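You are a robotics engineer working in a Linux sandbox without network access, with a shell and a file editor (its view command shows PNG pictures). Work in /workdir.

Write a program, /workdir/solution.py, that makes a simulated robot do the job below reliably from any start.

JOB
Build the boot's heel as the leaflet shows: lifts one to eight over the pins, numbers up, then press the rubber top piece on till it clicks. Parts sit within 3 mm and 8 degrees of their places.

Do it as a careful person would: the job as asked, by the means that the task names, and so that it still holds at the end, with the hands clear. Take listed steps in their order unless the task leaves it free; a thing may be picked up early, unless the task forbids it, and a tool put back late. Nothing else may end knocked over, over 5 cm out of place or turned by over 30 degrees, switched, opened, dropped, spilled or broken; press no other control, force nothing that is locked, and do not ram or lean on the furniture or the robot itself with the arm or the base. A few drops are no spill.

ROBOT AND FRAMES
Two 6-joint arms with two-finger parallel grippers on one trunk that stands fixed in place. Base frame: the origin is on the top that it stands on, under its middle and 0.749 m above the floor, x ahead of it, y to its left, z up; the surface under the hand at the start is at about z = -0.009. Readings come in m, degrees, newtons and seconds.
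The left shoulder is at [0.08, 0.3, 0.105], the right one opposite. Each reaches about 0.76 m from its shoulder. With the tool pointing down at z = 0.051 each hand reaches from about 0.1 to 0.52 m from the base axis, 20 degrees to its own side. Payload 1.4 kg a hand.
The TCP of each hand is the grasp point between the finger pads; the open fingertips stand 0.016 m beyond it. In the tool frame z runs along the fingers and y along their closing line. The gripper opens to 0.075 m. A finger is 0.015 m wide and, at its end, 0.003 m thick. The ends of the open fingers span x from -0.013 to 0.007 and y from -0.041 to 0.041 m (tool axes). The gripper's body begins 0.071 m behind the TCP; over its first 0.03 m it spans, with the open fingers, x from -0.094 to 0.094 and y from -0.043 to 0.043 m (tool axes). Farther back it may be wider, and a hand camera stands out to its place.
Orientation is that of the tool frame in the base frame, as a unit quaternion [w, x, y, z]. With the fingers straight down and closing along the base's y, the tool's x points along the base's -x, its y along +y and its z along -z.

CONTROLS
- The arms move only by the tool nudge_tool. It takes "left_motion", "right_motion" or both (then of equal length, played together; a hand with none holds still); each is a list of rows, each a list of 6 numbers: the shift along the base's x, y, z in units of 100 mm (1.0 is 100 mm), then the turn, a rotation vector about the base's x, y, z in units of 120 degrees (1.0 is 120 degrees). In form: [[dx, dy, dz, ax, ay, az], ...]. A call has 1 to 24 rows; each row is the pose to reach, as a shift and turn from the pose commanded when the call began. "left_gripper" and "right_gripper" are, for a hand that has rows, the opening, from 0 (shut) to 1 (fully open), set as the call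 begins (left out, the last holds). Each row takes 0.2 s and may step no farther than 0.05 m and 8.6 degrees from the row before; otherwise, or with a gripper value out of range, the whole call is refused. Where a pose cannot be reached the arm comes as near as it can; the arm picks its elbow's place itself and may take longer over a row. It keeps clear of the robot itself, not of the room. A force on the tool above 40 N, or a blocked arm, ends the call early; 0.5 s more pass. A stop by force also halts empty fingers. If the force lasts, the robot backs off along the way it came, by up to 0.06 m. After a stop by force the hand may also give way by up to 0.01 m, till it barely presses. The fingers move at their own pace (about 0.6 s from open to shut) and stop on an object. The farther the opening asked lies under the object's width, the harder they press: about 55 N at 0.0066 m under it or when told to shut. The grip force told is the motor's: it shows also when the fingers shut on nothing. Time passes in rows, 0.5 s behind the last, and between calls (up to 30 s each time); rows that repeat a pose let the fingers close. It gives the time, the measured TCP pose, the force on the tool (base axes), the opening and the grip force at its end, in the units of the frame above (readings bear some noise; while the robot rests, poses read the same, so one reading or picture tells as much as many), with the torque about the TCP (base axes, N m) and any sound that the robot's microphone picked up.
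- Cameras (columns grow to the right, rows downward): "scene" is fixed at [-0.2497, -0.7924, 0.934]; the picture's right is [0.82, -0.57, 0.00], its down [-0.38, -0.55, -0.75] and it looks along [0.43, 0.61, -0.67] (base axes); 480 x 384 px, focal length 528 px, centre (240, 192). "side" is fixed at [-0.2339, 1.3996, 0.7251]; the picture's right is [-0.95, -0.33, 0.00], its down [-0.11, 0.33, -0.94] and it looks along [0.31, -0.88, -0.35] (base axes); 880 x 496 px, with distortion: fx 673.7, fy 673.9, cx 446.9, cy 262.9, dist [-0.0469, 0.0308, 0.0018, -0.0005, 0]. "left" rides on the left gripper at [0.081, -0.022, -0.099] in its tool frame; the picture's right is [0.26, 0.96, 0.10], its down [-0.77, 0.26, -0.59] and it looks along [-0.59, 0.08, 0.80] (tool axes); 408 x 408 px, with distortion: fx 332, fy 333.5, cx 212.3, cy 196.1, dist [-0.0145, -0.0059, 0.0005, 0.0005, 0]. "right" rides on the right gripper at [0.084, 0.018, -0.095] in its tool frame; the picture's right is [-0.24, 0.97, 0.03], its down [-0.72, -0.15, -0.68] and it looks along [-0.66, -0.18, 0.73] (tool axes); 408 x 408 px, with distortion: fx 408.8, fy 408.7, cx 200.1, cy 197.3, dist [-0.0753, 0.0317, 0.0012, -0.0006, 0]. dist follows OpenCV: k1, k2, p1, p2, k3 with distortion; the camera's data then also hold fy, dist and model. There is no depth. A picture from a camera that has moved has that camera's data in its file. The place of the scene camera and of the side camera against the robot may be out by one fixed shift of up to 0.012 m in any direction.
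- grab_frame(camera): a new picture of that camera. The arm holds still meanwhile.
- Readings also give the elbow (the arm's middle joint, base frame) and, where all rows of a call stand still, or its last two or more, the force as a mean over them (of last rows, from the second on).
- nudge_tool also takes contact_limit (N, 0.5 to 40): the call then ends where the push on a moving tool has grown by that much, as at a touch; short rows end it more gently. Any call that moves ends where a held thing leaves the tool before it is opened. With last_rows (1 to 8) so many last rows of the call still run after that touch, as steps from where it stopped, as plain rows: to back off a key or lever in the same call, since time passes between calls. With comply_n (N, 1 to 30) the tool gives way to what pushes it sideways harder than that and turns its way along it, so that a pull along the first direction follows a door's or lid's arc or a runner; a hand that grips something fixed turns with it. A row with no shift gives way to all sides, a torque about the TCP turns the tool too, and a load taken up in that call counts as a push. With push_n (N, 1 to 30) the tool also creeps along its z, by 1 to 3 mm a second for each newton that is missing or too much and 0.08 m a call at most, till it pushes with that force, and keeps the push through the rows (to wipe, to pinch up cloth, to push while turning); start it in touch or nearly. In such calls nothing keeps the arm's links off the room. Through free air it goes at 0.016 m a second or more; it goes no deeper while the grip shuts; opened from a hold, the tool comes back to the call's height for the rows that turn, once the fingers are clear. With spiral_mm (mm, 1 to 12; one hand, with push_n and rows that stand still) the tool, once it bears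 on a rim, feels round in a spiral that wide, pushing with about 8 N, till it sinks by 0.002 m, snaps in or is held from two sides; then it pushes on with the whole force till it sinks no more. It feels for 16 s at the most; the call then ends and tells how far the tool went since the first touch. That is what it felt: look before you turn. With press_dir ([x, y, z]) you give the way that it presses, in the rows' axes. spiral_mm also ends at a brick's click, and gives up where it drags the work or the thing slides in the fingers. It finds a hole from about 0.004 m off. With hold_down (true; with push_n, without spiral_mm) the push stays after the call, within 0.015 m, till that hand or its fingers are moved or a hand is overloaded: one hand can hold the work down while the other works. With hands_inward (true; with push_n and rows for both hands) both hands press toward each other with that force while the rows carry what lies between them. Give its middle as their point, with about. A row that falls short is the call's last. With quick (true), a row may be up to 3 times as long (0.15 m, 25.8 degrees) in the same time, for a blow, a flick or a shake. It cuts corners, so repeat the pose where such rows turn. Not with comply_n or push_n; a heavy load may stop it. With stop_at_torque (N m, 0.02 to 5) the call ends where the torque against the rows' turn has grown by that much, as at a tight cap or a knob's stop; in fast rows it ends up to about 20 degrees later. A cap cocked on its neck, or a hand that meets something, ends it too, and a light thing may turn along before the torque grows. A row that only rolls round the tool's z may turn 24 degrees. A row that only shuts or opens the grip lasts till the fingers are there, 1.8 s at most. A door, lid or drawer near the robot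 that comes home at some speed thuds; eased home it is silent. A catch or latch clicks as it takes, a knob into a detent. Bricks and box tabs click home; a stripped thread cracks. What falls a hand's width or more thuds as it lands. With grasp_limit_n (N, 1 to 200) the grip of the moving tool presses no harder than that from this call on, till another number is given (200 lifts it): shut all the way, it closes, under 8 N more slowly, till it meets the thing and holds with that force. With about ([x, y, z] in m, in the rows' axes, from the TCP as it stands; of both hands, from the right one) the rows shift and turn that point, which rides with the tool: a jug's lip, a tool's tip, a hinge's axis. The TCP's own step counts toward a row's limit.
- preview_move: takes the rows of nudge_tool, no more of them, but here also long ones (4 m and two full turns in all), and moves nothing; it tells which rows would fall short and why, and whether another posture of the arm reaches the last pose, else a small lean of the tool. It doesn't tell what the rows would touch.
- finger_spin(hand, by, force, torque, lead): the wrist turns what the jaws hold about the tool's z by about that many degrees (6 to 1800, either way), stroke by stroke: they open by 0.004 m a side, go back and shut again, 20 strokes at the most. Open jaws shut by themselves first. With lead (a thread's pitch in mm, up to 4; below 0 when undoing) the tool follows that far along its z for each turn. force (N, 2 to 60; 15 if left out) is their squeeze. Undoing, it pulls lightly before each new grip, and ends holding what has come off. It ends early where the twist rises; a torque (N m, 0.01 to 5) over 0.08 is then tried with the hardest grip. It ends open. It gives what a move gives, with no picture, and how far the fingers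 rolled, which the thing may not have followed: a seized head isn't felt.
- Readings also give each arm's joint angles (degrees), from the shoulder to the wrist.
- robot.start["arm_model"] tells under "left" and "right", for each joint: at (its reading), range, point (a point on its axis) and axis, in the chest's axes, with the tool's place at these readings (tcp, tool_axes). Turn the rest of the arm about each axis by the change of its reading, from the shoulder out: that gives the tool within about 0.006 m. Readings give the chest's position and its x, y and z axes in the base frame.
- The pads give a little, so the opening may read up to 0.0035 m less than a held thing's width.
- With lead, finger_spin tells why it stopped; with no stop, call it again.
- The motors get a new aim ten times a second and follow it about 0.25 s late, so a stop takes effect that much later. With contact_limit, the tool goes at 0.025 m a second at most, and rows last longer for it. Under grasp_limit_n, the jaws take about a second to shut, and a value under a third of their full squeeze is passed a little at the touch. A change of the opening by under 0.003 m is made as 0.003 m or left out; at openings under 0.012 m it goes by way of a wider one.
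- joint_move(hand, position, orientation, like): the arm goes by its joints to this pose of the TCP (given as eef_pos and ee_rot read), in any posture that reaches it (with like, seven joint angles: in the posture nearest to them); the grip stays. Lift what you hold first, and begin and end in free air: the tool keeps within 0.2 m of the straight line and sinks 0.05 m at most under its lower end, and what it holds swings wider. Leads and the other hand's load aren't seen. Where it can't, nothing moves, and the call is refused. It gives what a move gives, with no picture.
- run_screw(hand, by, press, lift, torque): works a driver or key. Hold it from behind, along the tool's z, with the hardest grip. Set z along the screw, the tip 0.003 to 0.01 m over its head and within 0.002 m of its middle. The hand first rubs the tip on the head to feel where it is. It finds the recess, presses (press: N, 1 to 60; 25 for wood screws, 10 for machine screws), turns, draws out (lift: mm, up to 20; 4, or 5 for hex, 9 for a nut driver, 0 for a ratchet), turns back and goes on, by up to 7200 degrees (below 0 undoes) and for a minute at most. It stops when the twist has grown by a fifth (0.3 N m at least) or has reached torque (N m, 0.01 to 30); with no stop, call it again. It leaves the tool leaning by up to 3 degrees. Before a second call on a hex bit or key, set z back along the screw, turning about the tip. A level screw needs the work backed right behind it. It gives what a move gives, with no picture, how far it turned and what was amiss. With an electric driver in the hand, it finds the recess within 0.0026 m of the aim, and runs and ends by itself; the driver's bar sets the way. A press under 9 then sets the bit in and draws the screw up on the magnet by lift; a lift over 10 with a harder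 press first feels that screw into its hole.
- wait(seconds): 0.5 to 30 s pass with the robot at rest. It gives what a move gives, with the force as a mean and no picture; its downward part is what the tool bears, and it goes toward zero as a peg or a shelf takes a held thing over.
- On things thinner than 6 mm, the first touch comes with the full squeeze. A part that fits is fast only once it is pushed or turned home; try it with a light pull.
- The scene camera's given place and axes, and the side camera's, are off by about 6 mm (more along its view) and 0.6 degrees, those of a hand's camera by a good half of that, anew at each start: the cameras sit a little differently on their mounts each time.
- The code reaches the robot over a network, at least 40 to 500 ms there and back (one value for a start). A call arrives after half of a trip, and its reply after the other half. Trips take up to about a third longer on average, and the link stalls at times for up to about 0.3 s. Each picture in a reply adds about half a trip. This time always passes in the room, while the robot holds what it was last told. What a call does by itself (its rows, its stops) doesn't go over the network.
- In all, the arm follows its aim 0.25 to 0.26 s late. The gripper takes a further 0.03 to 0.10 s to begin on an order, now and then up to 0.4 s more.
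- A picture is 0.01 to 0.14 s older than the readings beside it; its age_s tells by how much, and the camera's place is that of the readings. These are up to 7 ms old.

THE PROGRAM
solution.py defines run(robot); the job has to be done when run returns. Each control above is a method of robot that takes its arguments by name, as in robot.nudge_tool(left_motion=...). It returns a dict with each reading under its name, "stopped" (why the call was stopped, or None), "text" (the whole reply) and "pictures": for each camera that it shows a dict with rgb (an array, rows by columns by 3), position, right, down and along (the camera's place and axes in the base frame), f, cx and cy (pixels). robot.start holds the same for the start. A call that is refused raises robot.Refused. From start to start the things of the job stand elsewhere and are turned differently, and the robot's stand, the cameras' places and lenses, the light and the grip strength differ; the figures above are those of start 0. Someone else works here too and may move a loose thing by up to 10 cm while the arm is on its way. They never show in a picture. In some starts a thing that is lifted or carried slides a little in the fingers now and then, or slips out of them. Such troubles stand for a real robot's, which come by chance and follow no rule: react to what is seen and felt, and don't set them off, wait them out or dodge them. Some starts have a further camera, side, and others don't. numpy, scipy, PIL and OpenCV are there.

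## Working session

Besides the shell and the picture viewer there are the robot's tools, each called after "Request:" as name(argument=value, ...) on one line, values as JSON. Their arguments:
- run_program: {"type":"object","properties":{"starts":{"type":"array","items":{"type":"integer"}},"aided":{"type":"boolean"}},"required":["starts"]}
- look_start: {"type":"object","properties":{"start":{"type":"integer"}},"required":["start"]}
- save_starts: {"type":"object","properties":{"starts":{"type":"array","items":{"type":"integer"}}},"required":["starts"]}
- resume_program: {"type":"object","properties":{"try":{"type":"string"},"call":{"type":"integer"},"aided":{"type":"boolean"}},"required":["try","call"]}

Start 0 reads:
time_s: 0.0
left_eef_pos: [0.3978, 0.2944, 0.1149]
left_ee_rot: [-0.005, 0.0, 1.0, -0.006]
left_wrist_force: [0.3, 0.0, 0.0]
left_torque: [-0.02, 0.0, 0.01]
left_width: 0.0749
left_grip_force: 0.1
left_joint angles: [0.5, 25.1, 0.0, 76.3, 79.1, 89.3, 0.5]
left_elbow: [0.1919, 0.2989, 0.344]
right_eef_pos: [0.3982, -0.2942, 0.12]
right_ee_rot: [-0.011, 0.001, 1.0, 0.005]
right_wrist_force: [-0.7, 0.0, -0.8]
right_torque: [0.02, 0.0, -0.02]
right_width: 0.0749
right_grip_force: 0.1
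right_joint angles: [0.6, 26.0, 0.0, 73.9, 81.4, 89.3, 0.7]
right_elbow: [0.1959, -0.299, 0.342]
chest position: [0.0001, -0.0, 0.1049]
chest axes: [[1.0, 0.0, 0.0], [0.0, 1.0, 0.0], [0.0, 0.0, 1.0]]
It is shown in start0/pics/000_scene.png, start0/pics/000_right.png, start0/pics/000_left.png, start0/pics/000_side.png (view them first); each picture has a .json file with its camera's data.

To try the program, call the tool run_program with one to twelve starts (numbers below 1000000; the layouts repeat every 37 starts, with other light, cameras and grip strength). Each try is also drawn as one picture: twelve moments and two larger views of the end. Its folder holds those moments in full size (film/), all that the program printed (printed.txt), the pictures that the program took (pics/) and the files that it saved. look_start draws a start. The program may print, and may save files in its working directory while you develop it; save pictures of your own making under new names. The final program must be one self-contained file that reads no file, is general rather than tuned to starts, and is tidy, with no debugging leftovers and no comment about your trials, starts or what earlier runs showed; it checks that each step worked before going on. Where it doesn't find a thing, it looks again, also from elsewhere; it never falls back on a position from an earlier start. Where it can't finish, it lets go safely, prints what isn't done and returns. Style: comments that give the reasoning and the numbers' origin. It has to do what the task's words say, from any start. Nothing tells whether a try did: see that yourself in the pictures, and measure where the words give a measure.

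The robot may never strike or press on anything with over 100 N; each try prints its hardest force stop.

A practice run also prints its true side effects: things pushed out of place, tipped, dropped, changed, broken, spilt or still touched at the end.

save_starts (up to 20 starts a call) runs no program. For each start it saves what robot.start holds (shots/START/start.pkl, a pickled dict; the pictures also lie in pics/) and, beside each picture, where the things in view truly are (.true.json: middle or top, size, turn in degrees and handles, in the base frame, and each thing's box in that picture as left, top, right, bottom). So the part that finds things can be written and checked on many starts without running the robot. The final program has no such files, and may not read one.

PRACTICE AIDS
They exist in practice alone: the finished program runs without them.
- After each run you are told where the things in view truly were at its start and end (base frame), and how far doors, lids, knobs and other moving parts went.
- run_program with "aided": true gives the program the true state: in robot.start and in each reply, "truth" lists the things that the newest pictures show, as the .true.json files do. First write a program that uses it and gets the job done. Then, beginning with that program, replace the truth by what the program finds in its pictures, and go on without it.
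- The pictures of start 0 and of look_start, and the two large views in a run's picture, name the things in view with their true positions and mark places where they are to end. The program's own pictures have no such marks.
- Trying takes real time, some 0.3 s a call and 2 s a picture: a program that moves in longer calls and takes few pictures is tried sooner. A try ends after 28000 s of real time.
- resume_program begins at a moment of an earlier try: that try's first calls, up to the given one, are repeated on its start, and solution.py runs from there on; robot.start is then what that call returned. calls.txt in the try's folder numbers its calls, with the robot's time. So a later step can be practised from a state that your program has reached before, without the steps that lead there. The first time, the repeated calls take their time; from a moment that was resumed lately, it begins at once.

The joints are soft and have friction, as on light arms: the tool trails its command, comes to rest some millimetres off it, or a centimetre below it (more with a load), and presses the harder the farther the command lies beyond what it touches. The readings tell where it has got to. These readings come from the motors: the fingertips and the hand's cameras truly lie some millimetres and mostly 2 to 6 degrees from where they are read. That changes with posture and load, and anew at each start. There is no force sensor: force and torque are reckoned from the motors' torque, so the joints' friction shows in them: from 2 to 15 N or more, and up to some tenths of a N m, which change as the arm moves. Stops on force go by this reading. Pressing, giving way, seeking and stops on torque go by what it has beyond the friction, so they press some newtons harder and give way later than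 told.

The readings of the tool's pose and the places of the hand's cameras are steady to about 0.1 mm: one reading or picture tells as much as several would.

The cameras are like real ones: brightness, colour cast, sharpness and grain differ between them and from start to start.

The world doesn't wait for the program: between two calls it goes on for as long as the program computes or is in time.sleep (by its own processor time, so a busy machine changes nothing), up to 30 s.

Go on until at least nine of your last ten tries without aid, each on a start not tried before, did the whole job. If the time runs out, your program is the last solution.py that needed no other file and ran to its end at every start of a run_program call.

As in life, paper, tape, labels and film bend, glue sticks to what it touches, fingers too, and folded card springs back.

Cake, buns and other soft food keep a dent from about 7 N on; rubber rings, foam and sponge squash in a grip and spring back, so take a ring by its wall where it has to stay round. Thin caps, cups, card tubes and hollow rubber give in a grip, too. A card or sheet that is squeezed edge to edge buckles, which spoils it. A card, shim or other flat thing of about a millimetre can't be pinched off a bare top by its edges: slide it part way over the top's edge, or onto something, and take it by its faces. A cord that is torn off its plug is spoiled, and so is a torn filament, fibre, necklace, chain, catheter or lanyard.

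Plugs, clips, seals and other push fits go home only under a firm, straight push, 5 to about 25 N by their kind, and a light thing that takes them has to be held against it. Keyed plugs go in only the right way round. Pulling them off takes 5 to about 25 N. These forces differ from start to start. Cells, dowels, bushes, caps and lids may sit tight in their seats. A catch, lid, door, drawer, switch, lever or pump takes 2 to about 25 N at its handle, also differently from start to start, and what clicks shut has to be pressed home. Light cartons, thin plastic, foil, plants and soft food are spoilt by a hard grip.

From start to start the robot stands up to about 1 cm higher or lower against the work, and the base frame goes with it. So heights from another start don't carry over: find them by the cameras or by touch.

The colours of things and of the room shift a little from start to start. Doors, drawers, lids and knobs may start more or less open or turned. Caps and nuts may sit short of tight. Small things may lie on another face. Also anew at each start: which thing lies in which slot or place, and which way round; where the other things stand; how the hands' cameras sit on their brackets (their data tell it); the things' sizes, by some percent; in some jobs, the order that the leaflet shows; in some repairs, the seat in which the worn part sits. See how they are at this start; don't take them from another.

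```bash
cd /workdir; ls -laR . | head -60; for f in start0/pics/*.json; do echo $f; cat $f; echo; done; nproc; free -g; python3 -c "import cv2,scipy,numpy,sys;print(cv2.__version__,scipy.__version__,numpy.__version__,sys.version)"
```

```text
.:
total 16
drwxr-xr-x  4 agent agent 4096 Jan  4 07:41 .
drwxr-xr-x 22 root  root  4096 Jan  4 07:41 ..
drwxr-xr-x  2 agent agent 4096 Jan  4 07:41 pics
drwxr-xr-x  3 agent agent 4096 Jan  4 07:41 start0

./pics:
total 8
drwxr-xr-x 2 agent agent 4096 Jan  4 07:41 .
drwxr-xr-x 4 agent agent 4096 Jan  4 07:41 ..

./start0:
total 12
drwxr-xr-x 3 agent agent 4096 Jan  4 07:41 .
drwxr-xr-x 4 agent agent 4096 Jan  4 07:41 ..
drwxr-xr-x 2 agent agent 4096 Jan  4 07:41 pics

./start0/pics:
total 1424
drwxr-xr-x 2 agent agent   4096 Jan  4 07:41 .
drwxr-xr-x 3 agent agent   4096 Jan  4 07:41 ..
-rw-r--r-- 1 agent agent    273 Jan  1  1970 000_left.json
-rw-r--r-- 1 agent agent 209229 Jan  1  1970 000_left.png
-rw-r--r-- 1 agent agent    278 Jan  1  1970 000_right.json
-rw-r--r-- 1 agent agent 246285 Jan  1  1970 000_right.png
-rw-r--r-- 1 agent agent    198 Jan  1  1970 000_scene.json
-rw-r--r-- 1 agent agent 329602 Jan  1  1970 000_scene.png
-rw-r--r-- 1 agent agent    279 Jan  1  1970 000_side.json
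-rw-r--r-- 1 agent agent 638295 Jan  1  1970 000_side.png
start0/pics/000_left.json
{"position": [0.3169, 0.274, 0.216], "right": [-0.2589, 0.96, -0.1068], "down": [0.7713, 0.2719, 0.5755], "along": [0.5815, 0.0666, -0.8108], "f": 332.0, "cx": 212.3, "cy": 196.1, "fy": 333.5, "dist": [-0.0145, -0.0059, 0.0005, 0.0005, 0], "model": "radial", "age_s": 0.12}
start0/pics/000_right.json
{"position": [0.3157, -0.2771, 0.2175], "right": [0.2373, 0.971, -0.0282], "down": [0.7321, -0.1597, 0.6622], "along": [0.6385, -0.1777, -0.7487], "f": 408.8, "cx": 200.1, "cy": 197.3, "fy": 408.7, "dist": [-0.0753, 0.0317, 0.0012, -0.0006, 0], "model": "radial", "age_s": 0.11}
start0/pics/000_scene.json
{"position": [-0.2497, -0.7924, 0.934], "right": [0.8211, -0.5708, 0.0], "down": [-0.3799, -0.5465, -0.7463], "along": [0.426, 0.6128, -0.6656], "f": 527.5, "cx": 240.0, "cy": 192.0, "age_s": 0.106}
start0/pics/000_side.json
{"position": [-0.2339, 1.3996, 0.7251], "right": [-0.9453, -0.3262, 0.0], "down": [-0.1147, 0.3325, -0.9361], "along": [0.3053, -0.8849, -0.3517], "f": 673.7, "cx": 446.9, "cy": 262.9, "fy": 673.9, "dist": [-0.0469, 0.0308, 0.0018, -0.0005, 0], "model": "radial", "age_s": 0.114}
2
               total        used        free      shared  buff/cache   available
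Mem:               3           0           3           0           0           3
Swap:              0           0           0
4.12.0 1.16.1 2.3.5 3.13.15 (main, Aug  5 2026, 12:25:43) [GCC 15.3.0]
```

View /workdir/start0/pics/000_scene.png

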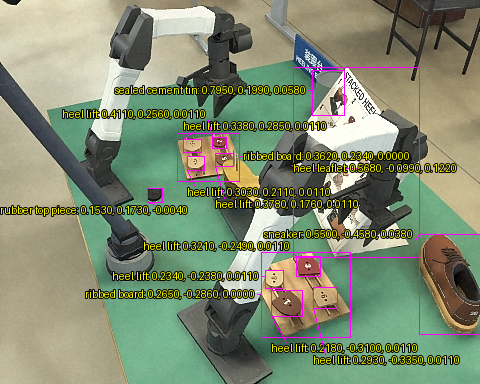

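View /workdir/start0/pics/000_right.png

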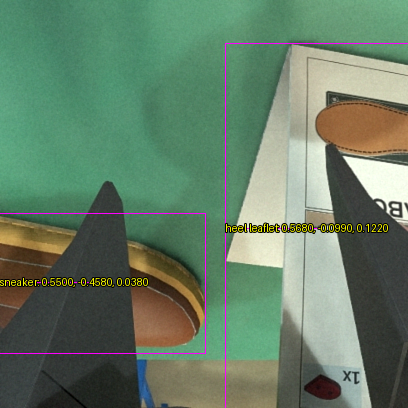

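View /workdir/start0/pics/000_left.png

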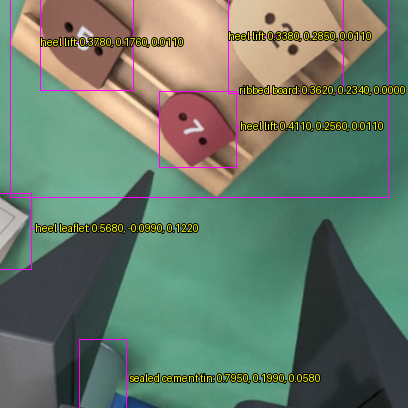

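View /workdir/start0/pics/000_side.png

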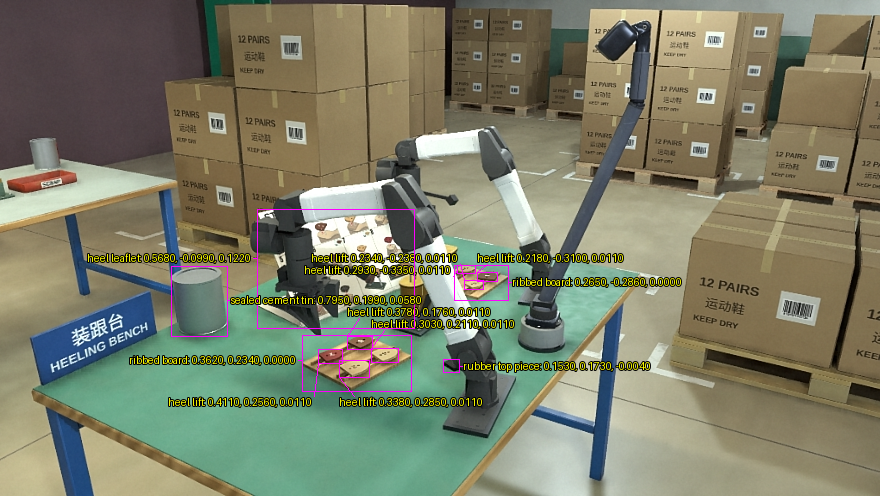

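Request:
save_starts(starts=[0,1,2,3,4,5,6,7,8,9,10,11,12,13,14,15,16,17,18,19])

```text
shots/0: start.pkl, pics/000_scene.true.json, pics/000_right.true.json, pics/000_left.true.json, pics/000_side.true.json
shots/1: start.pkl, pics/000_scene.true.json, pics/000_right.true.json, pics/000_left.true.json, pics/000_side.true.json
shots/2: start.pkl, pics/000_scene.true.json, pics/000_right.true.json, pics/000_left.true.json, pics/000_side.true.json
shots/3: start.pkl, pics/000_scene.true.json, pics/000_right.true.json, pics/000_left.true.json, pics/000_side.true.json
shots/4: start.pkl, pics/000_scene.true.json, pics/000_right.true.json, pics/000_left.true.json, pics/000_side.true.json
shots/5: start.pkl, pics/000_scene.true.json, pics/000_right.true.json, pics/000_left.true.json, pics/000_side.true.json
shots/6: start.pkl, pics/000_scene.true.json, pics/000_right.true.json, pics/000_left.true.json, pics/000_side.true.json
shots/7: start.pkl, pics/000_scene.true.json, pics/000_right.true.json, pics/000_left.true.json, pics/000_side.true.json
shots/8: start.pkl, pics/000_scene.true.json, pics/000_right.true.json, pics/000_left.true.json, pics/000_side.true.json
shots/9: start.pkl, pics/000_scene.true.json, pics/000_right.true.json, pics/000_left.true.json, pics/000_side.true.json
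shots/10: start.pkl, pics/000_scene.true.json, pics/000_right.true.json, pics/000_left.true.json, pics/000_side.true.json
shots/11: start.pkl, pics/000_scene.true.json, pics/000_right.true.json, pics/000_left.true.json, pics/000_side.true.json
shots/12: start.pkl, pics/000_scene.true.json, pics/000_right.true.json, pics/000_left.true.json, pics/000_side.true.json
shots/13: start.pkl, pics/000_scene.true.json, pics/000_right.true.json, pics/000_left.true.json, pics/000_side.true.json
shots/14: start.pkl, pics/000_scene.true.json, pics/000_right.true.json, pics/000_left.true.json, pics/000_side.true.json
shots/15: start.pkl, pics/000_scene.true.json, pics/000_right.true.json, pics/000_left.true.json, pics/000_side.true.json
shots/16: start.pkl, pics/000_scene.true.json, pics/000_right.true.json, pics/000_left.true.json, pics/000_side.true.json
shots/17: start.pkl, pics/000_scene.true.json, pics/000_right.true.json, pics/000_left.true.json, pics/000_side.true.json
shots/18: start.pkl, pics/000_scene.true.json, pics/000_right.true.json, pics/000_left.true.json, pics/000_side.true.json
shots/19: start.pkl, pics/000_scene.true.json, pics/000_right.true.json, pics/000_left.true.json, pics/000_side.true.json
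```

Request:
look_start(start=1)

```text
time_s: 0.0
left_eef_pos: [0.3981, 0.2941, 0.1256]
left_ee_rot: [-0.003, -0.002, 1.0, -0.006]
left_wrist_force: [0.4, -0.3, 0.1]
left_torque: [0.01, -0.01, -0.01]
left_width: 0.075
left_grip_force: 0.1
left_joint angles: [0.6, 25.2, 0.0, 73.6, 81.6, 89.3, 0.7]
left_elbow: [0.1931, 0.299, 0.3439]
right_eef_pos: [0.3973, -0.2943, 0.1276]
right_ee_rot: [-0.017, 0.002, 1.0, 0.006]
right_wrist_force: [0.1, -0.3, 0.9]
right_torque: [0.0, 0.02, 0.02]
right_width: 0.075
right_grip_force: 0.0
right_joint angles: [0.5, 26.5, 0.0, 71.6, 83.7, 89.3, 0.7]
right_elbow: [0.1982, -0.299, 0.341]
chest position: [-0.0002, 0.0, 0.1051]
chest axes: [[1.0, 0.0, 0.0], [0.0, 1.0, 0.0], [0.0, 0.0, 1.0]]
pictures: runs/002_start1/pics/000_scene.png, runs/002_start1/pics/000_right.png, runs/002_start1/pics/000_left.png, runs/002_start1/pics/000_side.png
```

```bash
cd /workdir; for c in scene side left right; do echo $c; cat shots/0/pics/000_$c.true.json; echo; done; python3 -c "
import pickle
d=pickle.load(open('shots/0/start.pkl','rb'))
for k,v in d.items():
    if k=='pictures':
        for c,p in v.items(): print(c,{a:(b if a!='rgb' else b.shape) for a,b in p.items()})
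    else: print(k,repr(v))
"
```

```text
scene
{"time_s": 0.0, "things": [{"name": "heel lift", "centre": [0.218, -0.31, 0.011], "size": [0.056, 0.054, 0.006], "yaw": 93.0, "tilt": 0, "foot_top_z": [0.008, 0.014], "box": [271, 290, 302, 316]}, {"name": "heel lift", "centre": [0.338, 0.285, 0.011], "size": [0.055, 0.052, 0.006], "yaw": 59.0, "tilt": 0, "foot_top_z": [0.008, 0.014], "box": [183, 139, 201, 152]}, {"name": "heel lift", "centre": [0.321, -0.249, 0.011], "size": [0.053, 0.05, 0.006], "yaw": -119.0, "tilt": 0, "foot_top_z": [0.008, 0.014], "box": [296, 256, 320, 276]}, {"name": "heel lift", "centre": [0.303, 0.211, 0.011], "size": [0.052, 0.048, 0.006], "yaw": 60.0, "tilt": 0, "foot_top_z": [0.008, 0.014], "box": [187, 156, 204, 170]}, {"name": "heel lift", "centre": [0.378, 0.176, 0.011], "size": [0.05, 0.046, 0.006], "yaw": 69.0, "tilt": 0, "foot_top_z": [0.008, 0.014], "box": [215, 153, 233, 166]}, {"name": "heel lift", "centre": [0.293, -0.335, 0.011], "size": [0.048, 0.044, 0.006], "yaw": -110.0, "tilt": 0, "foot_top_z": [0.008, 0.014], "box": [313, 287, 337, 308]}, {"name": "heel lift", "centre": [0.411, 0.256, 0.011], "size": [0.047, 0.042, 0.006], "yaw": 55.0, "tilt": 0, "foot_top_z": [0.008, 0.014], "box": [212, 137, 226, 148]}, {"name": "heel lift", "centre": [0.234, -0.238, 0.011], "size": [0.045, 0.04, 0.006], "yaw": 54.0, "tilt": 0, "foot_top_z": [0.008, 0.014], "box": [265, 270, 283, 288]}, {"name": "rubber top piece", "centre": [0.153, 0.173, -0.004], "size": [0.043, 0.038, 0.009], "yaw": 57.0, "tilt": 0, "foot_top_z": [-0.009, 0.0], "box": [147, 188, 162, 202]}, {"name": "ribbed board", "centre": [0.362, 0.234, 0.0], "size": [0.18, 0.157, 0.017], "yaw": -111.0, "tilt": 0, "foot_top_z": [-0.009, 0.008], "box": [177, 133, 239, 181]}, {"name": "ribbed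 board", "centre": [0.265, -0.286, 0.0], "size": [0.18, 0.157, 0.017], "yaw": -103.0, "tilt": 0, "foot_top_z": [-0.009, 0.008], "box": [261, 252, 350, 337]}, {"name": "sneaker", "centre": [0.55, -0.458, 0.038], "size": [0.248, 0.093, 0.094], "yaw": 57.0, "tilt": 0, "foot_top_z": [-0.009, 0.085], "box": [419, 234, 480, 334]}, {"name": "heel leaflet", "centre": [0.568, -0.099, 0.122], "size": [0.413, 0.189, 0.261], "yaw": -113.0, "tilt": 0, "foot_top_z": [-0.009, 0.252], "box": [293, 67, 419, 257]}, {"name": "sealed cement tin", "centre": [0.795, 0.199, 0.058], "size": [0.114, 0.114, 0.134], "yaw": 54.0, "tilt": 0, "foot_top_z": [-0.009, 0.126], "box": [312, 70, 344, 115]}]}
side
{"time_s": 0.0, "things": [{"name": "heel lift", "centre": [0.218, -0.31, 0.011], "size": [0.056, 0.054, 0.006], "yaw": 93.0, "tilt": 0, "foot_top_z": [0.008, 0.014], "box": [477, 272, 497, 281]}, {"name": "heel lift", "centre": [0.338, 0.285, 0.011], "size": [0.055, 0.052, 0.006], "yaw": 59.0, "tilt": 0, "foot_top_z": [0.008, 0.014], "box": [339, 360, 369, 377]}, {"name": "heel lift", "centre": [0.321, -0.249, 0.011], "size": [0.053, 0.05, 0.006], "yaw": -119.0, "tilt": 0, "foot_top_z": [0.008, 0.014]}, {"name": "heel lift", "centre": [0.303, 0.211, 0.011], "size": [0.052, 0.048, 0.006], "yaw": 60.0, "tilt": 0, "foot_top_z": [0.008, 0.014], "box": [371, 348, 398, 362]}, {"name": "heel lift", "centre": [0.378, 0.176, 0.011], "size": [0.05, 0.046, 0.006], "yaw": 69.0, "tilt": 0, "foot_top_z": [0.008, 0.014], "box": [347, 336, 372, 349]}, {"name": "heel lift", "centre": [0.293, -0.335, 0.011], "size": [0.048, 0.044, 0.006], "yaw": -110.0, "tilt": 0, "foot_top_z": [0.008, 0.014], "box": [457, 265, 475, 273]}, {"name": "heel lift", "centre": [0.411, 0.256, 0.011], "size": [0.047, 0.042, 0.006], "yaw":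 55.0, "tilt": 0, "foot_top_z": [0.008, 0.014], "box": [318, 349, 342, 363]}, {"name": "heel lift", "centre": [0.234, -0.238, 0.011], "size": [0.045, 0.04, 0.006], "yaw": 54.0, "tilt": 0, "foot_top_z": [0.008, 0.014], "box": [464, 280, 483, 289]}, {"name": "rubber top piece", "centre": [0.153, 0.173, -0.004], "size": [0.043, 0.038, 0.009], "yaw": 57.0, "tilt": 0, "foot_top_z": [-0.009, 0.0], "box": [443, 359, 459, 372]}, {"name": "ribbed board", "centre": [0.362, 0.234, 0.0], "size": [0.18, 0.157, 0.017], "yaw": -111.0, "tilt": 0, "foot_top_z": [-0.009, 0.008], "box": [302, 335, 411, 391]}, {"name": "ribbed board", "centre": [0.265, -0.286, 0.0], "size": [0.18, 0.157, 0.017], "yaw": -103.0, "tilt": 0, "foot_top_z": [-0.009, 0.008], "box": [454, 265, 508, 300]}, {"name": "sneaker", "centre": [0.55, -0.458, 0.038], "size": [0.248, 0.093, 0.094], "yaw": 57.0, "tilt": 0, "foot_top_z": [-0.009, 0.085]}, {"name": "heel leaflet", "centre": [0.568, -0.099, 0.122], "size": [0.413, 0.189, 0.261], "yaw": -113.0, "tilt": 0, "foot_top_z": [-0.009, 0.252], "box": [257, 209, 414, 328]}, {"name": "sealed cement tin", "centre": [0.795, 0.199, 0.058], "size": [0.114, 0.114, 0.134], "yaw": 54.0, "tilt": 0, "foot_top_z": [-0.009, 0.126], "box": [171, 266, 227, 336]}]}
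left
{"time_s": 0.0, "things": [{"name": "heel lift", "centre": [0.218, -0.31, 0.011], "size": [0.056, 0.054, 0.006], "yaw": 93.0, "tilt": 0, "foot_top_z": [0.008, 0.014]}, {"name": "heel lift", "centre": [0.338, 0.285, 0.011], "size": [0.055, 0.052, 0.006], "yaw": 59.0, "tilt": 0, "foot_top_z": [0.008, 0.014], "box": [228, -20, 343, 93]}, {"name": "heel lift", "centre": [0.321, -0.249, 0.011], "size": [0.053, 0.05, 0.006], "yaw": -119.0, "tilt": 0, "foot_top_z": [0.008, 0.014]}, {"name": "heel lift", "centre": [0.303, 0.211, 0.011], "size": [0.052, 0.048, 0.006], "yaw": 60.0, "tilt": 0, "foot_top_z": [0.008, 0.014]}, {"name": "heel lift", "centre": [0.378, 0.176, 0.011], "size": [0.05, 0.046, 0.006], "yaw": 69.0, "tilt": 0, "foot_top_z": [0.008, 0.014], "box": [40, -11, 133, 90]}, {"name": "heel lift", "centre": [0.293, -0.335, 0.011], "size": [0.048, 0.044, 0.006], "yaw": -110.0, "tilt": 0, "foot_top_z": [0.008, 0.014]}, {"name": "heel lift", "centre": [0.411, 0.256, 0.011], "size": [0.047, 0.042, 0.006], "yaw": 55.0, "tilt": 0, "foot_top_z": [0.008, 0.014], "box": [159, 91, 236, 167]}, {"name": "heel lift", "centre": [0.234, -0.238, 0.011], "size": [0.045, 0.04, 0.006], "yaw": 54.0, "tilt": 0, "foot_top_z": [0.008, 0.014]}, {"name": "rubber top piece", "centre": [0.153, 0.173, -0.004], "size": [0.043, 0.038, 0.009], "yaw": 57.0, "tilt": 0, "foot_top_z": [-0.009, 0.0]}, {"name": "ribbed board", "centre": [0.362, 0.234, 0.0], "size": [0.18, 0.157, 0.017], "yaw": -111.0, "tilt": 0, "foot_top_z": [-0.009, 0.008], "box": [10, -19, 388, 197]}, {"name": "ribbed board", "centre": [0.265, -0.286, 0.0], "size": [0.18, 0.157, 0.017], "yaw": -103.0, "tilt": 0, "foot_top_z": [-0.009, 0.008]}, {"name": "sneaker", "centre": [0.55, -0.458, 0.038], "size": [0.248, 0.093, 0.094], "yaw":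 57.0, "tilt": 0, "foot_top_z": [-0.009, 0.085]}, {"name": "heel leaflet", "centre": [0.568, -0.099, 0.122], "size": [0.413, 0.189, 0.261], "yaw": -113.0, "tilt": 0, "foot_top_z": [-0.009, 0.252], "box": [-3, 193, 31, 269]}, {"name": "sealed cement tin", "centre": [0.795, 0.199, 0.058], "size": [0.114, 0.114, 0.134], "yaw": 54.0, "tilt": 0, "foot_top_z": [-0.009, 0.126], "box": [79, 339, 126, 412]}]}
right
{"time_s": 0.0, "things": [{"name": "heel lift", "centre": [0.218, -0.31, 0.011], "size": [0.056, 0.054, 0.006], "yaw": 93.0, "tilt": 0, "foot_top_z": [0.008, 0.014]}, {"name": "heel lift", "centre": [0.338, 0.285, 0.011], "size": [0.055, 0.052, 0.006], "yaw": 59.0, "tilt": 0, "foot_top_z": [0.008, 0.014]}, {"name": "heel lift", "centre": [0.321, -0.249, 0.011], "size": [0.053, 0.05, 0.006], "yaw": -119.0, "tilt": 0, "foot_top_z": [0.008, 0.014]}, {"name": "heel lift", "centre": [0.303, 0.211, 0.011], "size": [0.052, 0.048, 0.006], "yaw": 60.0, "tilt": 0, "foot_top_z": [0.008, 0.014]}, {"name": "heel lift", "centre": [0.378, 0.176, 0.011], "size": [0.05, 0.046, 0.006], "yaw": 69.0, "tilt": 0, "foot_top_z": [0.008, 0.014]}, {"name": "heel lift", "centre": [0.293, -0.335, 0.011], "size": [0.048, 0.044, 0.006], "yaw": -110.0, "tilt": 0, "foot_top_z": [0.008, 0.014]}, {"name": "heel lift", "centre": [0.411, 0.256, 0.011], "size": [0.047, 0.042, 0.006], "yaw": 55.0, "tilt": 0, "foot_top_z": [0.008, 0.014]}, {"name": "heel lift", "centre": [0.234, -0.238, 0.011], "size": [0.045, 0.04, 0.006], "yaw": 54.0, "tilt": 0, "foot_top_z": [0.008, 0.014]}, {"name": "rubber top piece", "centre": [0.153, 0.173, -0.004], "size": [0.043, 0.038, 0.009], "yaw": 57.0, "tilt": 0, "foot_top_z": [-0.009, 0.0]}, {"name": "ribbed board", "centre": [0.362, 0.234, 0.0], "size": [0.18, 0.157, 0.017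], "yaw": -111.0, "tilt": 0, "foot_top_z": [-0.009, 0.008]}, {"name": "ribbed board", "centre": [0.265, -0.286, 0.0], "size": [0.18, 0.157, 0.017], "yaw": -103.0, "tilt": 0, "foot_top_z": [-0.009, 0.008]}, {"name": "sneaker", "centre": [0.55, -0.458, 0.038], "size": [0.248, 0.093, 0.094], "yaw": 57.0, "tilt": 0, "foot_top_z": [-0.009, 0.085], "box": [-15, 213, 205, 353]}, {"name": "heel leaflet", "centre": [0.568, -0.099, 0.122], "size": [0.413, 0.189, 0.261], "yaw": -113.0, "tilt": 0, "foot_top_z": [-0.009, 0.252], "box": [225, 43, 413, 413]}, {"name": "sealed cement tin", "centre": [0.795, 0.199, 0.058], "size": [0.114, 0.114, 0.134], "yaw": 54.0, "tilt": 0, "foot_top_z": [-0.009, 0.126]}]}
stopped None
text 'time_s: 0.0\nleft_eef_pos: [0.3978, 0.2944, 0.1149]\nleft_ee_rot: [-0.005, 0.0, 1.0, -0.006]\nleft_wrist_force: [0.3, 0.0, 0.0]\nleft_torque: [-0.02, 0.0, 0.01]\nleft_width: 0.0749\nleft_grip_force: 0.1\nleft_joint angles: [0.5, 25.1, 0.0, 76.3, 79.1, 89.3, 0.5]\nleft_elbow: [0.1919, 0.2989, 0.344]\nright_eef_pos: [0.3982, -0.2942, 0.12]\nright_ee_rot: [-0.011, 0.001, 1.0, 0.005]\nright_wrist_force: [-0.7, 0.0, -0.8]\nright_torque: [0.02, 0.0, -0.02]\nright_width: 0.0749\nright_grip_force: 0.1\nright_joint angles: [0.6, 26.0, 0.0, 73.9, 81.4, 89.3, 0.7]\nright_elbow: [0.1959, -0.299, 0.342]\nchest position: [0.0001, -0.0, 0.1049]\nchest axes: [[1.0, 0.0, 0.0], [0.0, 1.0, 0.0], [0.0, 0.0, 1.0]]'
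time_s 0.0
left_eef_pos [0.3978, 0.2944, 0.1149]
left_ee_rot [-0.005, 0.0, 1.0, -0.006]
left_wrist_force [0.3, 0.0, 0.0]
left_torque [-0.02, 0.0, 0.01]
left_width 0.0749
left_grip_force 0.1
left_joint angles [0.5, 25.1, 0.0, 76.3, 79.1, 89.3, 0.5]
left_elbow [0.1919, 0.2989, 0.344]
right_eef_pos [0.3982, -0.2942, 0.12]
right_ee_rot [-0.011, 0.001, 1.0, 0.005]
right_wrist_force [-0.7, 0.0, -0.8]
right_torque [0.02, 0.0, -0.02]
right_width 0.0749
right_grip_force 0.1
right_joint angles [0.6, 26.0, 0.0, 73.9, 81.4, 89.3, 0.7]
right_elbow [0.1959, -0.299, 0.342]
chest position [0.0001, -0.0, 0.1049]
chest axes [[1.0, 0.0, 0.0], [0.0, 1.0, 0.0], [0.0, 0.0, 1.0]]
scene {'position': array([-0.2497, -0.7924,  0.934 ]), 'right': array([ 0.8211, -0.5708,  0.    ]), 'down': array([-0.3799, -0.5465, -0.7463]), 'along': array([ 0.426 ,  0.6128, -0.6656]), 'f': 527.5, 'cx': 240.0, 'cy': 192.0, 'age_s': 0.106, 'rgb': (384, 480, 3)}
right {'position': array([ 0.3157, -0.2771,  0.2175]), 'right': array([ 0.2373,  0.971 , -0.0282]), 'down': array([ 0.7321, -0.1597,  0.6622]), 'along': array([ 0.6385, -0.1777, -0.7487]), 'f': 408.8, 'cx': 200.1, 'cy': 197.3, 'fy': 408.7, 'dist': array([-0.0753,  0.0317,  0.0012, -0.0006,  0.    ]), 'model': 'radial', 'age_s': 0.11, 'rgb': (408, 408, 3)}
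left {'position': array([0.3169, 0.274 , 0.216 ]), 'right': array([-0.2589,  0.96  , -0.1068]), 'down': array([0.7713, 0.2719, 0.5755]), 'along': array([ 0.5815,  0.0666, -0.8108]), 'f': 332.0, 'cx': 212.3, 'cy': 196.1, 'fy': 333.5, 'dist': array([-0.0145, -0.0059,  0.0005,  0.0005,  0.    ]), 'model': 'radial', 'age_s': 0.12, 'rgb': (408, 408, 3)}
side {'position': array([-0.2339,  1.3996,  0.7251]), 'right': array([-0.9453, -0.3262,  0.    ]), 'down': array([-0.1147,  0.3325, -0.9361]), 'along': array([ 0.3053, -0.8849, -0.3517]), 'f': 673.7, 'cx': 446.9, 'cy': 262.9, 'fy': 673.9, 'dist': array([-0.0469,  0.0308,  0.0018, -0.0005,  0.    ]), 'model': 'radial', 'age_s': 0.114, 'rgb': (496, 880, 3)}
arm_model {'left': {'at': [0.48, 25.05, 0.0, 76.3, 79.11, 89.25, 0.51], 'range': [[-148.0, 173.0], [-88.0, 118.0], [0.0, 0.0], [2.0, 175.0], [-88.0, 88.0], [2.0, 178.0], [-118.0, 118.0]], 'point': [[0.06, 0.3, -0.0409], [0.08, 0.2998, 0.0], [0.08, 0.2998, 0.0], [0.1918, 0.2989, 0.2392], [0.4438, 0.2968, 0.2498], [0.4827, 0.2965, 0.1755], [0.4429, 0.2964, 0.1405]], 'axis': [[0.0, 0.0, -1.0], [0.0083, 1.0, 0.0], [0.0, 0.0, 0.0], [0.0083, 1.0, 0.0], [0.0083, 1.0, 0.0], [0.9999, -0.0083, -0.0081], [0.0082, 0.013, 0.9999]], 'slides': [False, False, False, False, False, False, False], 'tcp': [0.3978, 0.2946, 0.0099], 'tool_axes': [[-1.0, -0.0007, 0.0082], [-0.0008, 0.9999, -0.013], [-0.0082, -0.013, -0.9999]]}, 'right': {'at': [0.56, 26.04, 0.0, 73.86, 81.4, 89.34, 0.71], 'range': [[-148.0, 173.0], [-88.0, 118.0], [0.0, 0.0], [2.0, 175.0], [-88.0, 88.0], [2.0, 178.0], [-118.0, 118.0]], 'point': [[0.06, -0.3, -0.0409], [0.08, -0.2998, 0.0], [0.08, -0.2998, 0.0], [0.1959, -0.2986, 0.2372], [0.4475, -0.2962, 0.2542], [0.4854, -0.2958, 0.1793], [0.4451, -0.2958, 0.1449]], 'axis': [[0.0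, 0.0, 1.0], [-0.0098, 1.0, 0.0], [0.0, 0.0, 0.0], [-0.0098, 1.0, 0.0], [-0.0098, 1.0, 0.0], [-0.9997, -0.0098, 0.0227], [-0.0228, 0.0114, -0.9997]], 'slides': [False, False, False, False, False, False, False], 'tcp': [0.3981, -0.2942, 0.015], 'tool_axes': [[-0.9997, 0.0025, 0.0228], [0.0028, 0.9999, 0.0113], [-0.0228, 0.0114, -0.9997]]}}
```

Request:
save_starts(starts=[20,21,22,23,24,25,26,27,28,29,30,31,32,33,34,35,36])

```text
shots/20: start.pkl, pics/000_scene.true.json, pics/000_right.true.json, pics/000_left.true.json, pics/000_side.true.json
shots/21: start.pkl, pics/000_scene.true.json, pics/000_right.true.json, pics/000_left.true.json, pics/000_side.true.json
shots/22: start.pkl, pics/000_scene.true.json, pics/000_right.true.json, pics/000_left.true.json, pics/000_side.true.json
shots/23: start.pkl, pics/000_scene.true.json, pics/000_right.true.json, pics/000_left.true.json, pics/000_side.true.json
shots/24: start.pkl, pics/000_scene.true.json, pics/000_right.true.json, pics/000_left.true.json, pics/000_side.true.json
shots/25: start.pkl, pics/000_scene.true.json, pics/000_right.true.json, pics/000_left.true.json, pics/000_side.true.json
shots/26: start.pkl, pics/000_scene.true.json, pics/000_right.true.json, pics/000_left.true.json, pics/000_side.true.json
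shots/27: start.pkl, pics/000_scene.true.json, pics/000_right.true.json, pics/000_left.true.json, pics/000_side.true.json
shots/28: start.pkl, pics/000_scene.true.json, pics/000_right.true.json, pics/000_left.true.json, pics/000_side.true.json
shots/29: start.pkl, pics/000_scene.true.json, pics/000_right.true.json, pics/000_left.true.json, pics/000_side.true.json
shots/30: start.pkl, pics/000_scene.true.json, pics/000_right.true.json, pics/000_left.true.json, pics/000_side.true.json
shots/31: start.pkl, pics/000_scene.true.json, pics/000_right.true.json, pics/000_left.true.json, pics/000_side.true.json
shots/32: start.pkl, pics/000_scene.true.json, pics/000_right.true.json, pics/000_left.true.json, pics/000_side.true.json
shots/33: start.pkl, pics/000_scene.true.json, pics/000_right.true.json, pics/000_left.true.json, pics/000_side.true.json
shots/34: start.pkl, pics/000_scene.true.json, pics/000_right.true.json, pics/000_left.true.json, pics/000_side.true.json
shots/35: start.pkl, pics/000_scene.true.json, pics/000_right.true.json, pics/000_left.true.json, pics/000_side.true.json
shots/36: start.pkl, pics/000_scene.true.json, pics/000_right.true.json, pics/000_left.true.json, pics/000_side.true.json
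```

View /workdir/runs/002_start1/pics/000_scene.png

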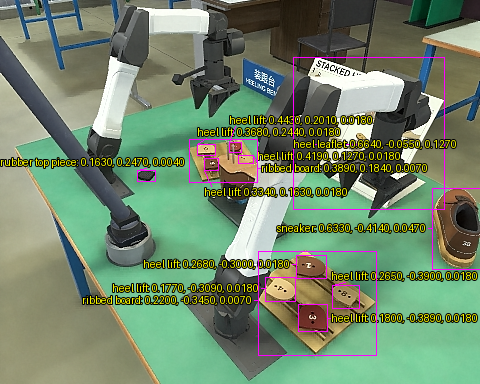

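```bash
cd /workdir; cat > /tmp/t.py <<'E'
import json,glob,pickle,numpy as np,cv2
for s in range(37):
    th={}
    d=json.load(open(f'shots/{s}/pics/000_scene.true.json'))
    st=pickle.load(open(f'shots/{s}/start.pkl','rb'))
    print(s,list(st['pictures']), 'scene@',st['pictures']['scene']['position'], 'f',[round(p['f']) for p in st['pictures'].values()], sum(t['name']=='heel lift' for t in d['things']))
    for t in d['things']:
        if t['name']!='heel lift' and (s<4 or 'boot' in t['name'] or 'top' in t['name'] or 'last' in t['name']) or t['tilt']>5: print('    ',{k:v for k,v in t.items() if k!='box'})
E
python3 /tmp/t.py | cut -c1-260
python3 - <<'E'
import pickle,numpy as np,cv2
ims=[pickle.load(open(f'/workdir/shots/{s}/start.pkl','rb'))['pictures']['scene']['rgb'] for s in range(12)]
m=np.vstack([np.hstack(ims[i*4:i*4+4]) for i in range(3)])
cv2.imwrite('/workdir/pics/m0.png',m[...,::-1])
E
```

```text
0 ['scene', 'right', 'left', 'side'] scene@ [-0.2497 -0.7924  0.934 ] f [528, 409, 332, 674] 8
     {'name': 'rubber top piece', 'centre': [0.153, 0.173, -0.004], 'size': [0.043, 0.038, 0.009], 'yaw': 57.0, 'tilt': 0, 'foot_top_z': [-0.009, 0.0]}
     {'name': 'ribbed board', 'centre': [0.362, 0.234, 0.0], 'size': [0.18, 0.157, 0.017], 'yaw': -111.0, 'tilt': 0, 'foot_top_z': [-0.009, 0.008]}
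     {'name': 'ribbed board', 'centre': [0.265, -0.286, 0.0], 'size': [0.18, 0.157, 0.017], 'yaw': -103.0, 'tilt': 0, 'foot_top_z': [-0.009, 0.008]}
     {'name': 'sneaker', 'centre': [0.55, -0.458, 0.038], 'size': [0.248, 0.093, 0.094], 'yaw': 57.0, 'tilt': 0, 'foot_top_z': [-0.009, 0.085]}
     {'name': 'heel leaflet', 'centre': [0.568, -0.099, 0.122], 'size': [0.413, 0.189, 0.261], 'yaw': -113.0, 'tilt': 0, 'foot_top_z': [-0.009, 0.252]}
     {'name': 'sealed cement tin', 'centre': [0.795, 0.199, 0.058], 'size': [0.114, 0.114, 0.134], 'yaw': 54.0, 'tilt': 0, 'foot_top_z': [-0.009, 0.126]}
1 ['scene', 'right', 'left', 'side'] scene@ [-0.218  -0.6919  0.6625] f [420, 351, 390, 667] 8
     {'name': 'rubber top piece', 'centre': [0.163, 0.247, 0.004], 'size': [0.045, 0.039, 0.009], 'yaw': -55.0, 'tilt': 0, 'foot_top_z': [-0.001, 0.008]}
     {'name': 'ribbed board', 'centre': [0.389, 0.184, 0.007], 'size': [0.187, 0.173, 0.016], 'yaw': -110.0, 'tilt': 0, 'foot_top_z': [-0.001, 0.015]}
     {'name': 'ribbed board', 'centre': [0.22, -0.345, 0.007], 'size': [0.187, 0.173, 0.016], 'yaw': -88.0, 'tilt': 0, 'foot_top_z': [-0.001, 0.015]}
     {'name': 'sneaker', 'centre': [0.633, -0.414, 0.047], 'size': [0.253, 0.095, 0.096], 'yaw': 33.0, 'tilt': 0, 'foot_top_z': [-0.001, 0.095]}
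     {'name': 'sealed cement tin', 'centre': [0.706, 0.231, 0.063], 'size': [0.104, 0.104, 0.129], 'yaw': -42.0, 'tilt': 0, 'foot_top_z': [-0.001, 0.128]}
     {'name': 'heel leaflet', 'centre': [0.664, -0.055, 0.127], 'size': [0.405, 0.186, 0.256], 'yaw': -89.0, 'tilt': 0, 'foot_top_z': [-0.001, 0.255]}
2 ['scene', 'right', 'left', 'side'] scene@ [-0.0057 -0.547   0.8914] f [458, 361, 372, 654] 8
     {'name': 'rubber top piece', 'centre': [0.324, 0.428, 0.002], 'size': [0.043, 0.037, 0.008], 'yaw': -57.0, 'tilt': 0, 'foot_top_z': [-0.003, 0.006]}
     {'name': 'ribbed board', 'centre': [0.334, -0.341, 0.005], 'size': [0.185, 0.159, 0.016], 'yaw': -112.0, 'tilt': 0, 'foot_top_z': [-0.003, 0.013]}
     {'name': 'ribbed board', 'centre': [0.309, 0.194, 0.005], 'size': [0.185, 0.159, 0.016], 'yaw': -87.0, 'tilt': 0, 'foot_top_z': [-0.003, 0.013]}
     {'name': 'sealed cement tin', 'centre': [0.677, 0.241, 0.067], 'size': [0.104, 0.104, 0.138], 'yaw': 45.0, 'tilt': 0, 'foot_top_z': [-0.003, 0.136]}
     {'name': 'heel leaflet', 'centre': [0.624, -0.104, 0.129], 'size': [0.416, 0.191, 0.263], 'yaw': -87.0, 'tilt': 0, 'foot_top_z': [-0.003, 0.26]}
     {'name': 'sneaker', 'centre': [0.633, -0.525, 0.047], 'size': [0.26, 0.097, 0.098], 'yaw': 86.0, 'tilt': 0, 'foot_top_z': [-0.003, 0.096]}
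3 ['scene', 'right', 'left', 'side'] scene@ [-0.2351  0.5946  0.8493] f [448, 375, 352, 658] 8
     {'name': 'rubber top piece', 'centre': [0.277, 0.515, 0.0], 'size': [0.045, 0.039, 0.009], 'yaw': 4.0, 'tilt': 0, 'foot_top_z': [-0.005, 0.004]}
     {'name': 'ribbed board', 'centre': [0.382, 0.259, 0.003], 'size': [0.178, 0.177, 0.016], 'yaw': -106.0, 'tilt': 0, 'foot_top_z': [-0.005, 0.011]}
     {'name': 'ribbed board', 'centre': [0.298, -0.179, 0.003], 'size': [0.178, 0.177, 0.016], 'yaw': -89.0, 'tilt': 0, 'foot_top_z': [-0.005, 0.011]}
     {'name': 'heel leaflet', 'centre': [0.639, 0.112, 0.123], 'size': [0.403, 0.185, 0.255], 'yaw': -79.0, 'tilt': 0, 'foot_top_z': [-0.005, 0.25]}
     {'name': 'sealed cement tin', 'centre': [0.649, 0.509, 0.059], 'size': [0.111, 0.111, 0.127], 'yaw': -9.0, 'tilt': 0, 'foot_top_z': [-0.005, 0.122]}
     {'name': 'sneaker', 'centre': [0.722, -0.255, 0.044], 'size': [0.258, 0.096, 0.098], 'yaw': 47.0, 'tilt': 0, 'foot_top_z': [-0.005, 0.093]}
4 ['scene', 'right', 'left', 'side'] scene@ [ 0.4188 -0.5938  0.8475] f [447, 391, 341, 660] 8
     {'name': 'rubber top piece', 'centre': [0.467, 0.349, -0.004], 'size': [0.045, 0.04, 0.009], 'yaw': -3.0, 'tilt': 0, 'foot_top_z': [-0.008, 0.001]}
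5 ['scene', 'right', 'left', 'side'] scene@ [-0.7315  0.8711  1.2062] f [528, 333, 382, 667] 8
     {'name': 'rubber top piece', 'centre': [0.429, 0.312, 0.004], 'size': [0.044, 0.039, 0.009], 'yaw': 144.0, 'tilt': 0, 'foot_top_z': [0.0, 0.009]}
6 ['scene', 'right', 'left', 'side'] scene@ [1.0319 0.0042 0.6478] f [489, 379, 327, 530] 8
     {'name': 'rubber top piece', 'centre': [0.237, 0.115, -0.002], 'size': [0.045, 0.039, 0.009], 'yaw': 166.0, 'tilt': 0, 'foot_top_z': [-0.006, 0.002]}
7 ['scene', 'right', 'left', 'side'] scene@ [0.5271 1.3146 0.9015] f [528, 344, 386, 630] 8
     {'name': 'rubber top piece', 'centre': [0.401, 0.556, -0.003], 'size': [0.046, 0.04, 0.009], 'yaw': 19.0, 'tilt': 0, 'foot_top_z': [-0.007, 0.002]}
8 ['scene', 'right', 'left', 'side'] scene@ [-0.241  -0.4521  0.7951] f [488, 331, 393, 507] 8
     {'name': 'rubber top piece', 'centre': [0.425, 0.517, -0.001], 'size': [0.046, 0.04, 0.009], 'yaw': 48.0, 'tilt': 0, 'foot_top_z': [-0.005, 0.003]}
9 ['scene', 'right', 'left', 'side'] scene@ [ 0.7791 -0.5175  0.8346] f [437, 369, 420, 535] 8
     {'name': 'rubber top piece', 'centre': [0.199, 0.426, -0.004], 'size': [0.043, 0.038, 0.008], 'yaw': 91.0, 'tilt': 0, 'foot_top_z': [-0.008, 0.001]}
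10 ['scene', 'right', 'left', 'side'] scene@ [ 0.2098 -0.6309  0.9236] f [419, 357, 355, 667] 8
     {'name': 'rubber top piece', 'centre': [0.505, 0.247, -0.005], 'size': [0.044, 0.039, 0.009], 'yaw': -74.0, 'tilt': 0, 'foot_top_z': [-0.009, 0.0]}
11 ['scene', 'right', 'left', 'side'] scene@ [-0.2711 -0.2748  0.8381] f [528, 338, 388, 641] 8
     {'name': 'rubber top piece', 'centre': [0.44, 0.586, 0.003], 'size': [0.045, 0.039, 0.009], 'yaw': 65.0, 'tilt': 0, 'foot_top_z': [-0.001, 0.008]}
12 ['scene', 'right', 'left', 'side'] scene@ [-0.4538 -0.5321  1.0298] f [528, 360, 356, 606] 8
     {'name': 'rubber top piece', 'centre': [0.385, 0.612, -0.002], 'size': [0.045, 0.039, 0.009], 'yaw': 148.0, 'tilt': 0, 'foot_top_z': [-0.006, 0.003]}
13 ['scene', 'right', 'left', 'side'] scene@ [0.933  0.3795 0.7056] f [397, 360, 339, 568] 8
     {'name': 'rubber top piece', 'centre': [0.214, 0.369, -0.001], 'size': [0.044, 0.039, 0.009], 'yaw': -178.0, 'tilt': 0, 'foot_top_z': [-0.005, 0.003]}
14 ['scene', 'right', 'left', 'side'] scene@ [-0.4248  0.2739  0.7344] f [405, 353, 339, 667] 8
     {'name': 'rubber top piece', 'centre': [0.016, -0.171, 0.003], 'size': [0.042, 0.037, 0.008], 'yaw': 171.0, 'tilt': 0, 'foot_top_z': [-0.001, 0.008]}
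15 ['scene', 'right', 'left', 'side'] scene@ [0.4837 0.6258 0.9079] f [395, 375, 333, 674] 8
     {'name': 'rubber top piece', 'centre': [0.268, 0.45, 0.004], 'size': [0.044, 0.039, 0.009], 'yaw': -1.0, 'tilt': 0, 'foot_top_z': [-0.001, 0.008]}
16 ['scene', 'right', 'left', 'side'] scene@ [-0.3602 -0.9392  0.8163] f [528, 332, 338, 598] 8
     {'name': 'rubber top piece', 'centre': [0.295, 0.377, 0.001], 'size': [0.044, 0.039, 0.009], 'yaw': 25.0, 'tilt': 0, 'foot_top_z': [-0.003, 0.006]}
17 ['scene', 'right', 'left', 'side'] scene@ [0.8943 0.0418 0.7594] f [409, 381, 329, 660] 8
     {'name': 'rubber top piece', 'centre': [0.115, 0.19, 0.001], 'size': [0.045, 0.039, 0.009], 'yaw': 36.0, 'tilt': 0, 'foot_top_z': [-0.003, 0.006]}
18 ['scene', 'right', 'left', 'side'] scene@ [-0.2416  0.108   0.9185] f [477, 327, 316, 618] 8
     {'name': 'rubber top piece', 'centre': [0.123, -0.088, -0.002], 'size': [0.044, 0.039, 0.009], 'yaw': 1.0, 'tilt': 0, 'foot_top_z': [-0.006, 0.003]}
19 ['scene', 'right', 'left', 'side'] scene@ [ 0.8049 -0.5447  0.6997] f [442, 405, 358, 660] 8
     {'name': 'rubber top piece', 'centre': [0.155, 0.255, 0.002], 'size': [0.043, 0.038, 0.008], 'yaw': -141.0, 'tilt': 0, 'foot_top_z': [-0.002, 0.006]}
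20 ['scene', 'right', 'left', 'side'] scene@ [-0.2451  0.2863  0.8388] f [490, 396, 392, 660] 8
     {'name': 'rubber top piece', 'centre': [0.361, 0.01, 0.001], 'size': [0.046, 0.04, 0.009], 'yaw': 69.0, 'tilt': 0, 'foot_top_z': [-0.003, 0.006]}
21 ['scene', 'right', 'left', 'side'] scene@ [-0.312  -0.4009  0.7479] f [496, 394, 375, 680] 8
     {'name': 'rubber top piece', 'centre': [0.46, 0.638, -0.005], 'size': [0.044, 0.038, 0.009], 'yaw': 160.0, 'tilt': 0, 'foot_top_z': [-0.009, 0.0]}
22 ['scene', 'right', 'left', 'side'] scene@ [-0.2888  0.514   0.6443] f [410, 332, 377, 494] 8
     {'name': 'rubber top piece', 'centre': [0.194, 0.407, 0.004], 'size': [0.043, 0.038, 0.008], 'yaw': 110.0, 'tilt': 0, 'foot_top_z': [0.0, 0.008]}
23 ['scene', 'right', 'left', 'side'] scene@ [-0.4513 -0.7785  0.8225] f [528, 342, 353, 674] 8
     {'name': 'rubber top piece', 'centre': [0.472, 0.229, 0.002], 'size': [0.045, 0.04, 0.009], 'yaw': 50.0, 'tilt': 0, 'foot_top_z': [-0.002, 0.007]}
24 ['scene', 'right', 'left', 'side'] scene@ [0.5617 0.5236 0.7989] f [397, 343, 340, 570] 8
     {'name': 'rubber top piece', 'centre': [0.395, 0.054, -0.003], 'size': [0.045, 0.039, 0.009], 'yaw': 70.0, 'tilt': 0, 'foot_top_z': [-0.008, 0.001]}
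25 ['scene', 'right', 'left', 'side'] scene@ [ 1.2473 -0.1885  0.8739] f [528, 349, 334, 654] 8
     {'name': 'rubber top piece', 'centre': [0.452, 0.189, -0.005], 'size': [0.045, 0.039, 0.009], 'yaw': -118.0, 'tilt': 0, 'foot_top_z': [-0.009, -0.001]}
26 ['scene', 'right', 'left', 'side'] scene@ [ 0.1901 -1.044   1.1791] f [528, 359, 366, 584] 8
     {'name': 'rubber top piece', 'centre': [0.231, 0.158, -0.001], 'size': [0.043, 0.037, 0.008], 'yaw': -52.0, 'tilt': 0, 'foot_top_z': [-0.006, 0.003]}
27 ['scene', 'right', 'left', 'side'] scene@ [-0.3176 -0.354   0.7168] f [487, 373, 373, 647] 8
     {'name': 'rubber top piece', 'centre': [0.343, 0.532, -0.005], 'size': [0.043, 0.038, 0.008], 'yaw': -126.0, 'tilt': 0, 'foot_top_z': [-0.009, -0.001]}
28 ['scene', 'right', 'left', 'side'] scene@ [-0.6217 -0.1307  1.1445] f [497, 350, 391, 634] 8
     {'name': 'rubber top piece', 'centre': [0.503, -0.145, -0.003], 'size': [0.045, 0.039, 0.009], 'yaw': 125.0, 'tilt': 0, 'foot_top_z': [-0.008, 0.001]}
29 ['scene', 'right', 'left', 'side'] scene@ [ 0.145  -0.7551  1.2103] f [528, 401, 355, 647] 8
     {'name': 'rubber top piece', 'centre': [0.402, 0.432, -0.002], 'size': [0.045, 0.039, 0.009], 'yaw': 24.0, 'tilt': 0, 'foot_top_z': [-0.007, 0.002]}
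30 ['scene', 'right', 'left', 'side'] scene@ [0.1905 0.6776 0.8735] f [392, 341, 355, 654] 8
     {'name': 'rubber top piece', 'centre': [0.405, 0.422, -0.004], 'size': [0.044, 0.039, 0.009], 'yaw': 121.0, 'tilt': 0, 'foot_top_z': [-0.008, 0.0]}
31 ['scene', 'right', 'left', 'side'] scene@ [ 0.8735 -0.1143  0.8442] f [413, 341, 384, 667] 8
     {'name': 'rubber top piece', 'centre': [0.244, 0.227, -0.004], 'size': [0.043, 0.037, 0.008], 'yaw': 23.0, 'tilt': 0, 'foot_top_z': [-0.009, 0.0]}
32 ['scene', 'right', 'left', 'side'] scene@ [-0.708   0.4851  1.3992] f [528, 335, 327, 565] 8
     {'name': 'rubber top piece', 'centre': [0.089, 0.116, -0.004], 'size': [0.044, 0.039, 0.009], 'yaw': 161.0, 'tilt': 0, 'foot_top_z': [-0.009, 0.0]}
33 ['scene', 'right', 'left', 'side'] scene@ [-0.2538 -0.8043  1.5456] f [528, 340, 390, 654] 8
     {'name': 'rubber top piece', 'centre': [0.194, 0.374, 0.002], 'size': [0.044, 0.039, 0.009], 'yaw': 117.0, 'tilt': 0, 'foot_top_z': [-0.002, 0.006]}
34 ['scene', 'right', 'left', 'side'] scene@ [1.0421 0.6935 0.8112] f [528, 352, 357, 577] 8
     {'name': 'rubber top piece', 'centre': [0.461, 0.261, 0.003], 'size': [0.043, 0.037, 0.008], 'yaw': -108.0, 'tilt': 0, 'foot_top_z': [-0.002, 0.007]}
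35 ['scene', 'right', 'left', 'side'] scene@ [-0.2659 -0.7214  1.0497] f [528, 388, 346, 667] 8
     {'name': 'rubber top piece', 'centre': [0.384, 0.205, -0.003], 'size': [0.043, 0.038, 0.008], 'yaw': -126.0, 'tilt': 0, 'foot_top_z': [-0.008, 0.001]}
36 ['scene', 'right', 'left', 'side'] scene@ [-0.0831  0.4236  0.9521] f [482, 362, 390, 635] 8
     {'name': 'rubber top piece', 'centre': [0.388, 0.379, 0.003], 'size': [0.046, 0.04, 0.009], 'yaw': 38.0, 'tilt': 0, 'foot_top_z': [-0.001, 0.008]}
```

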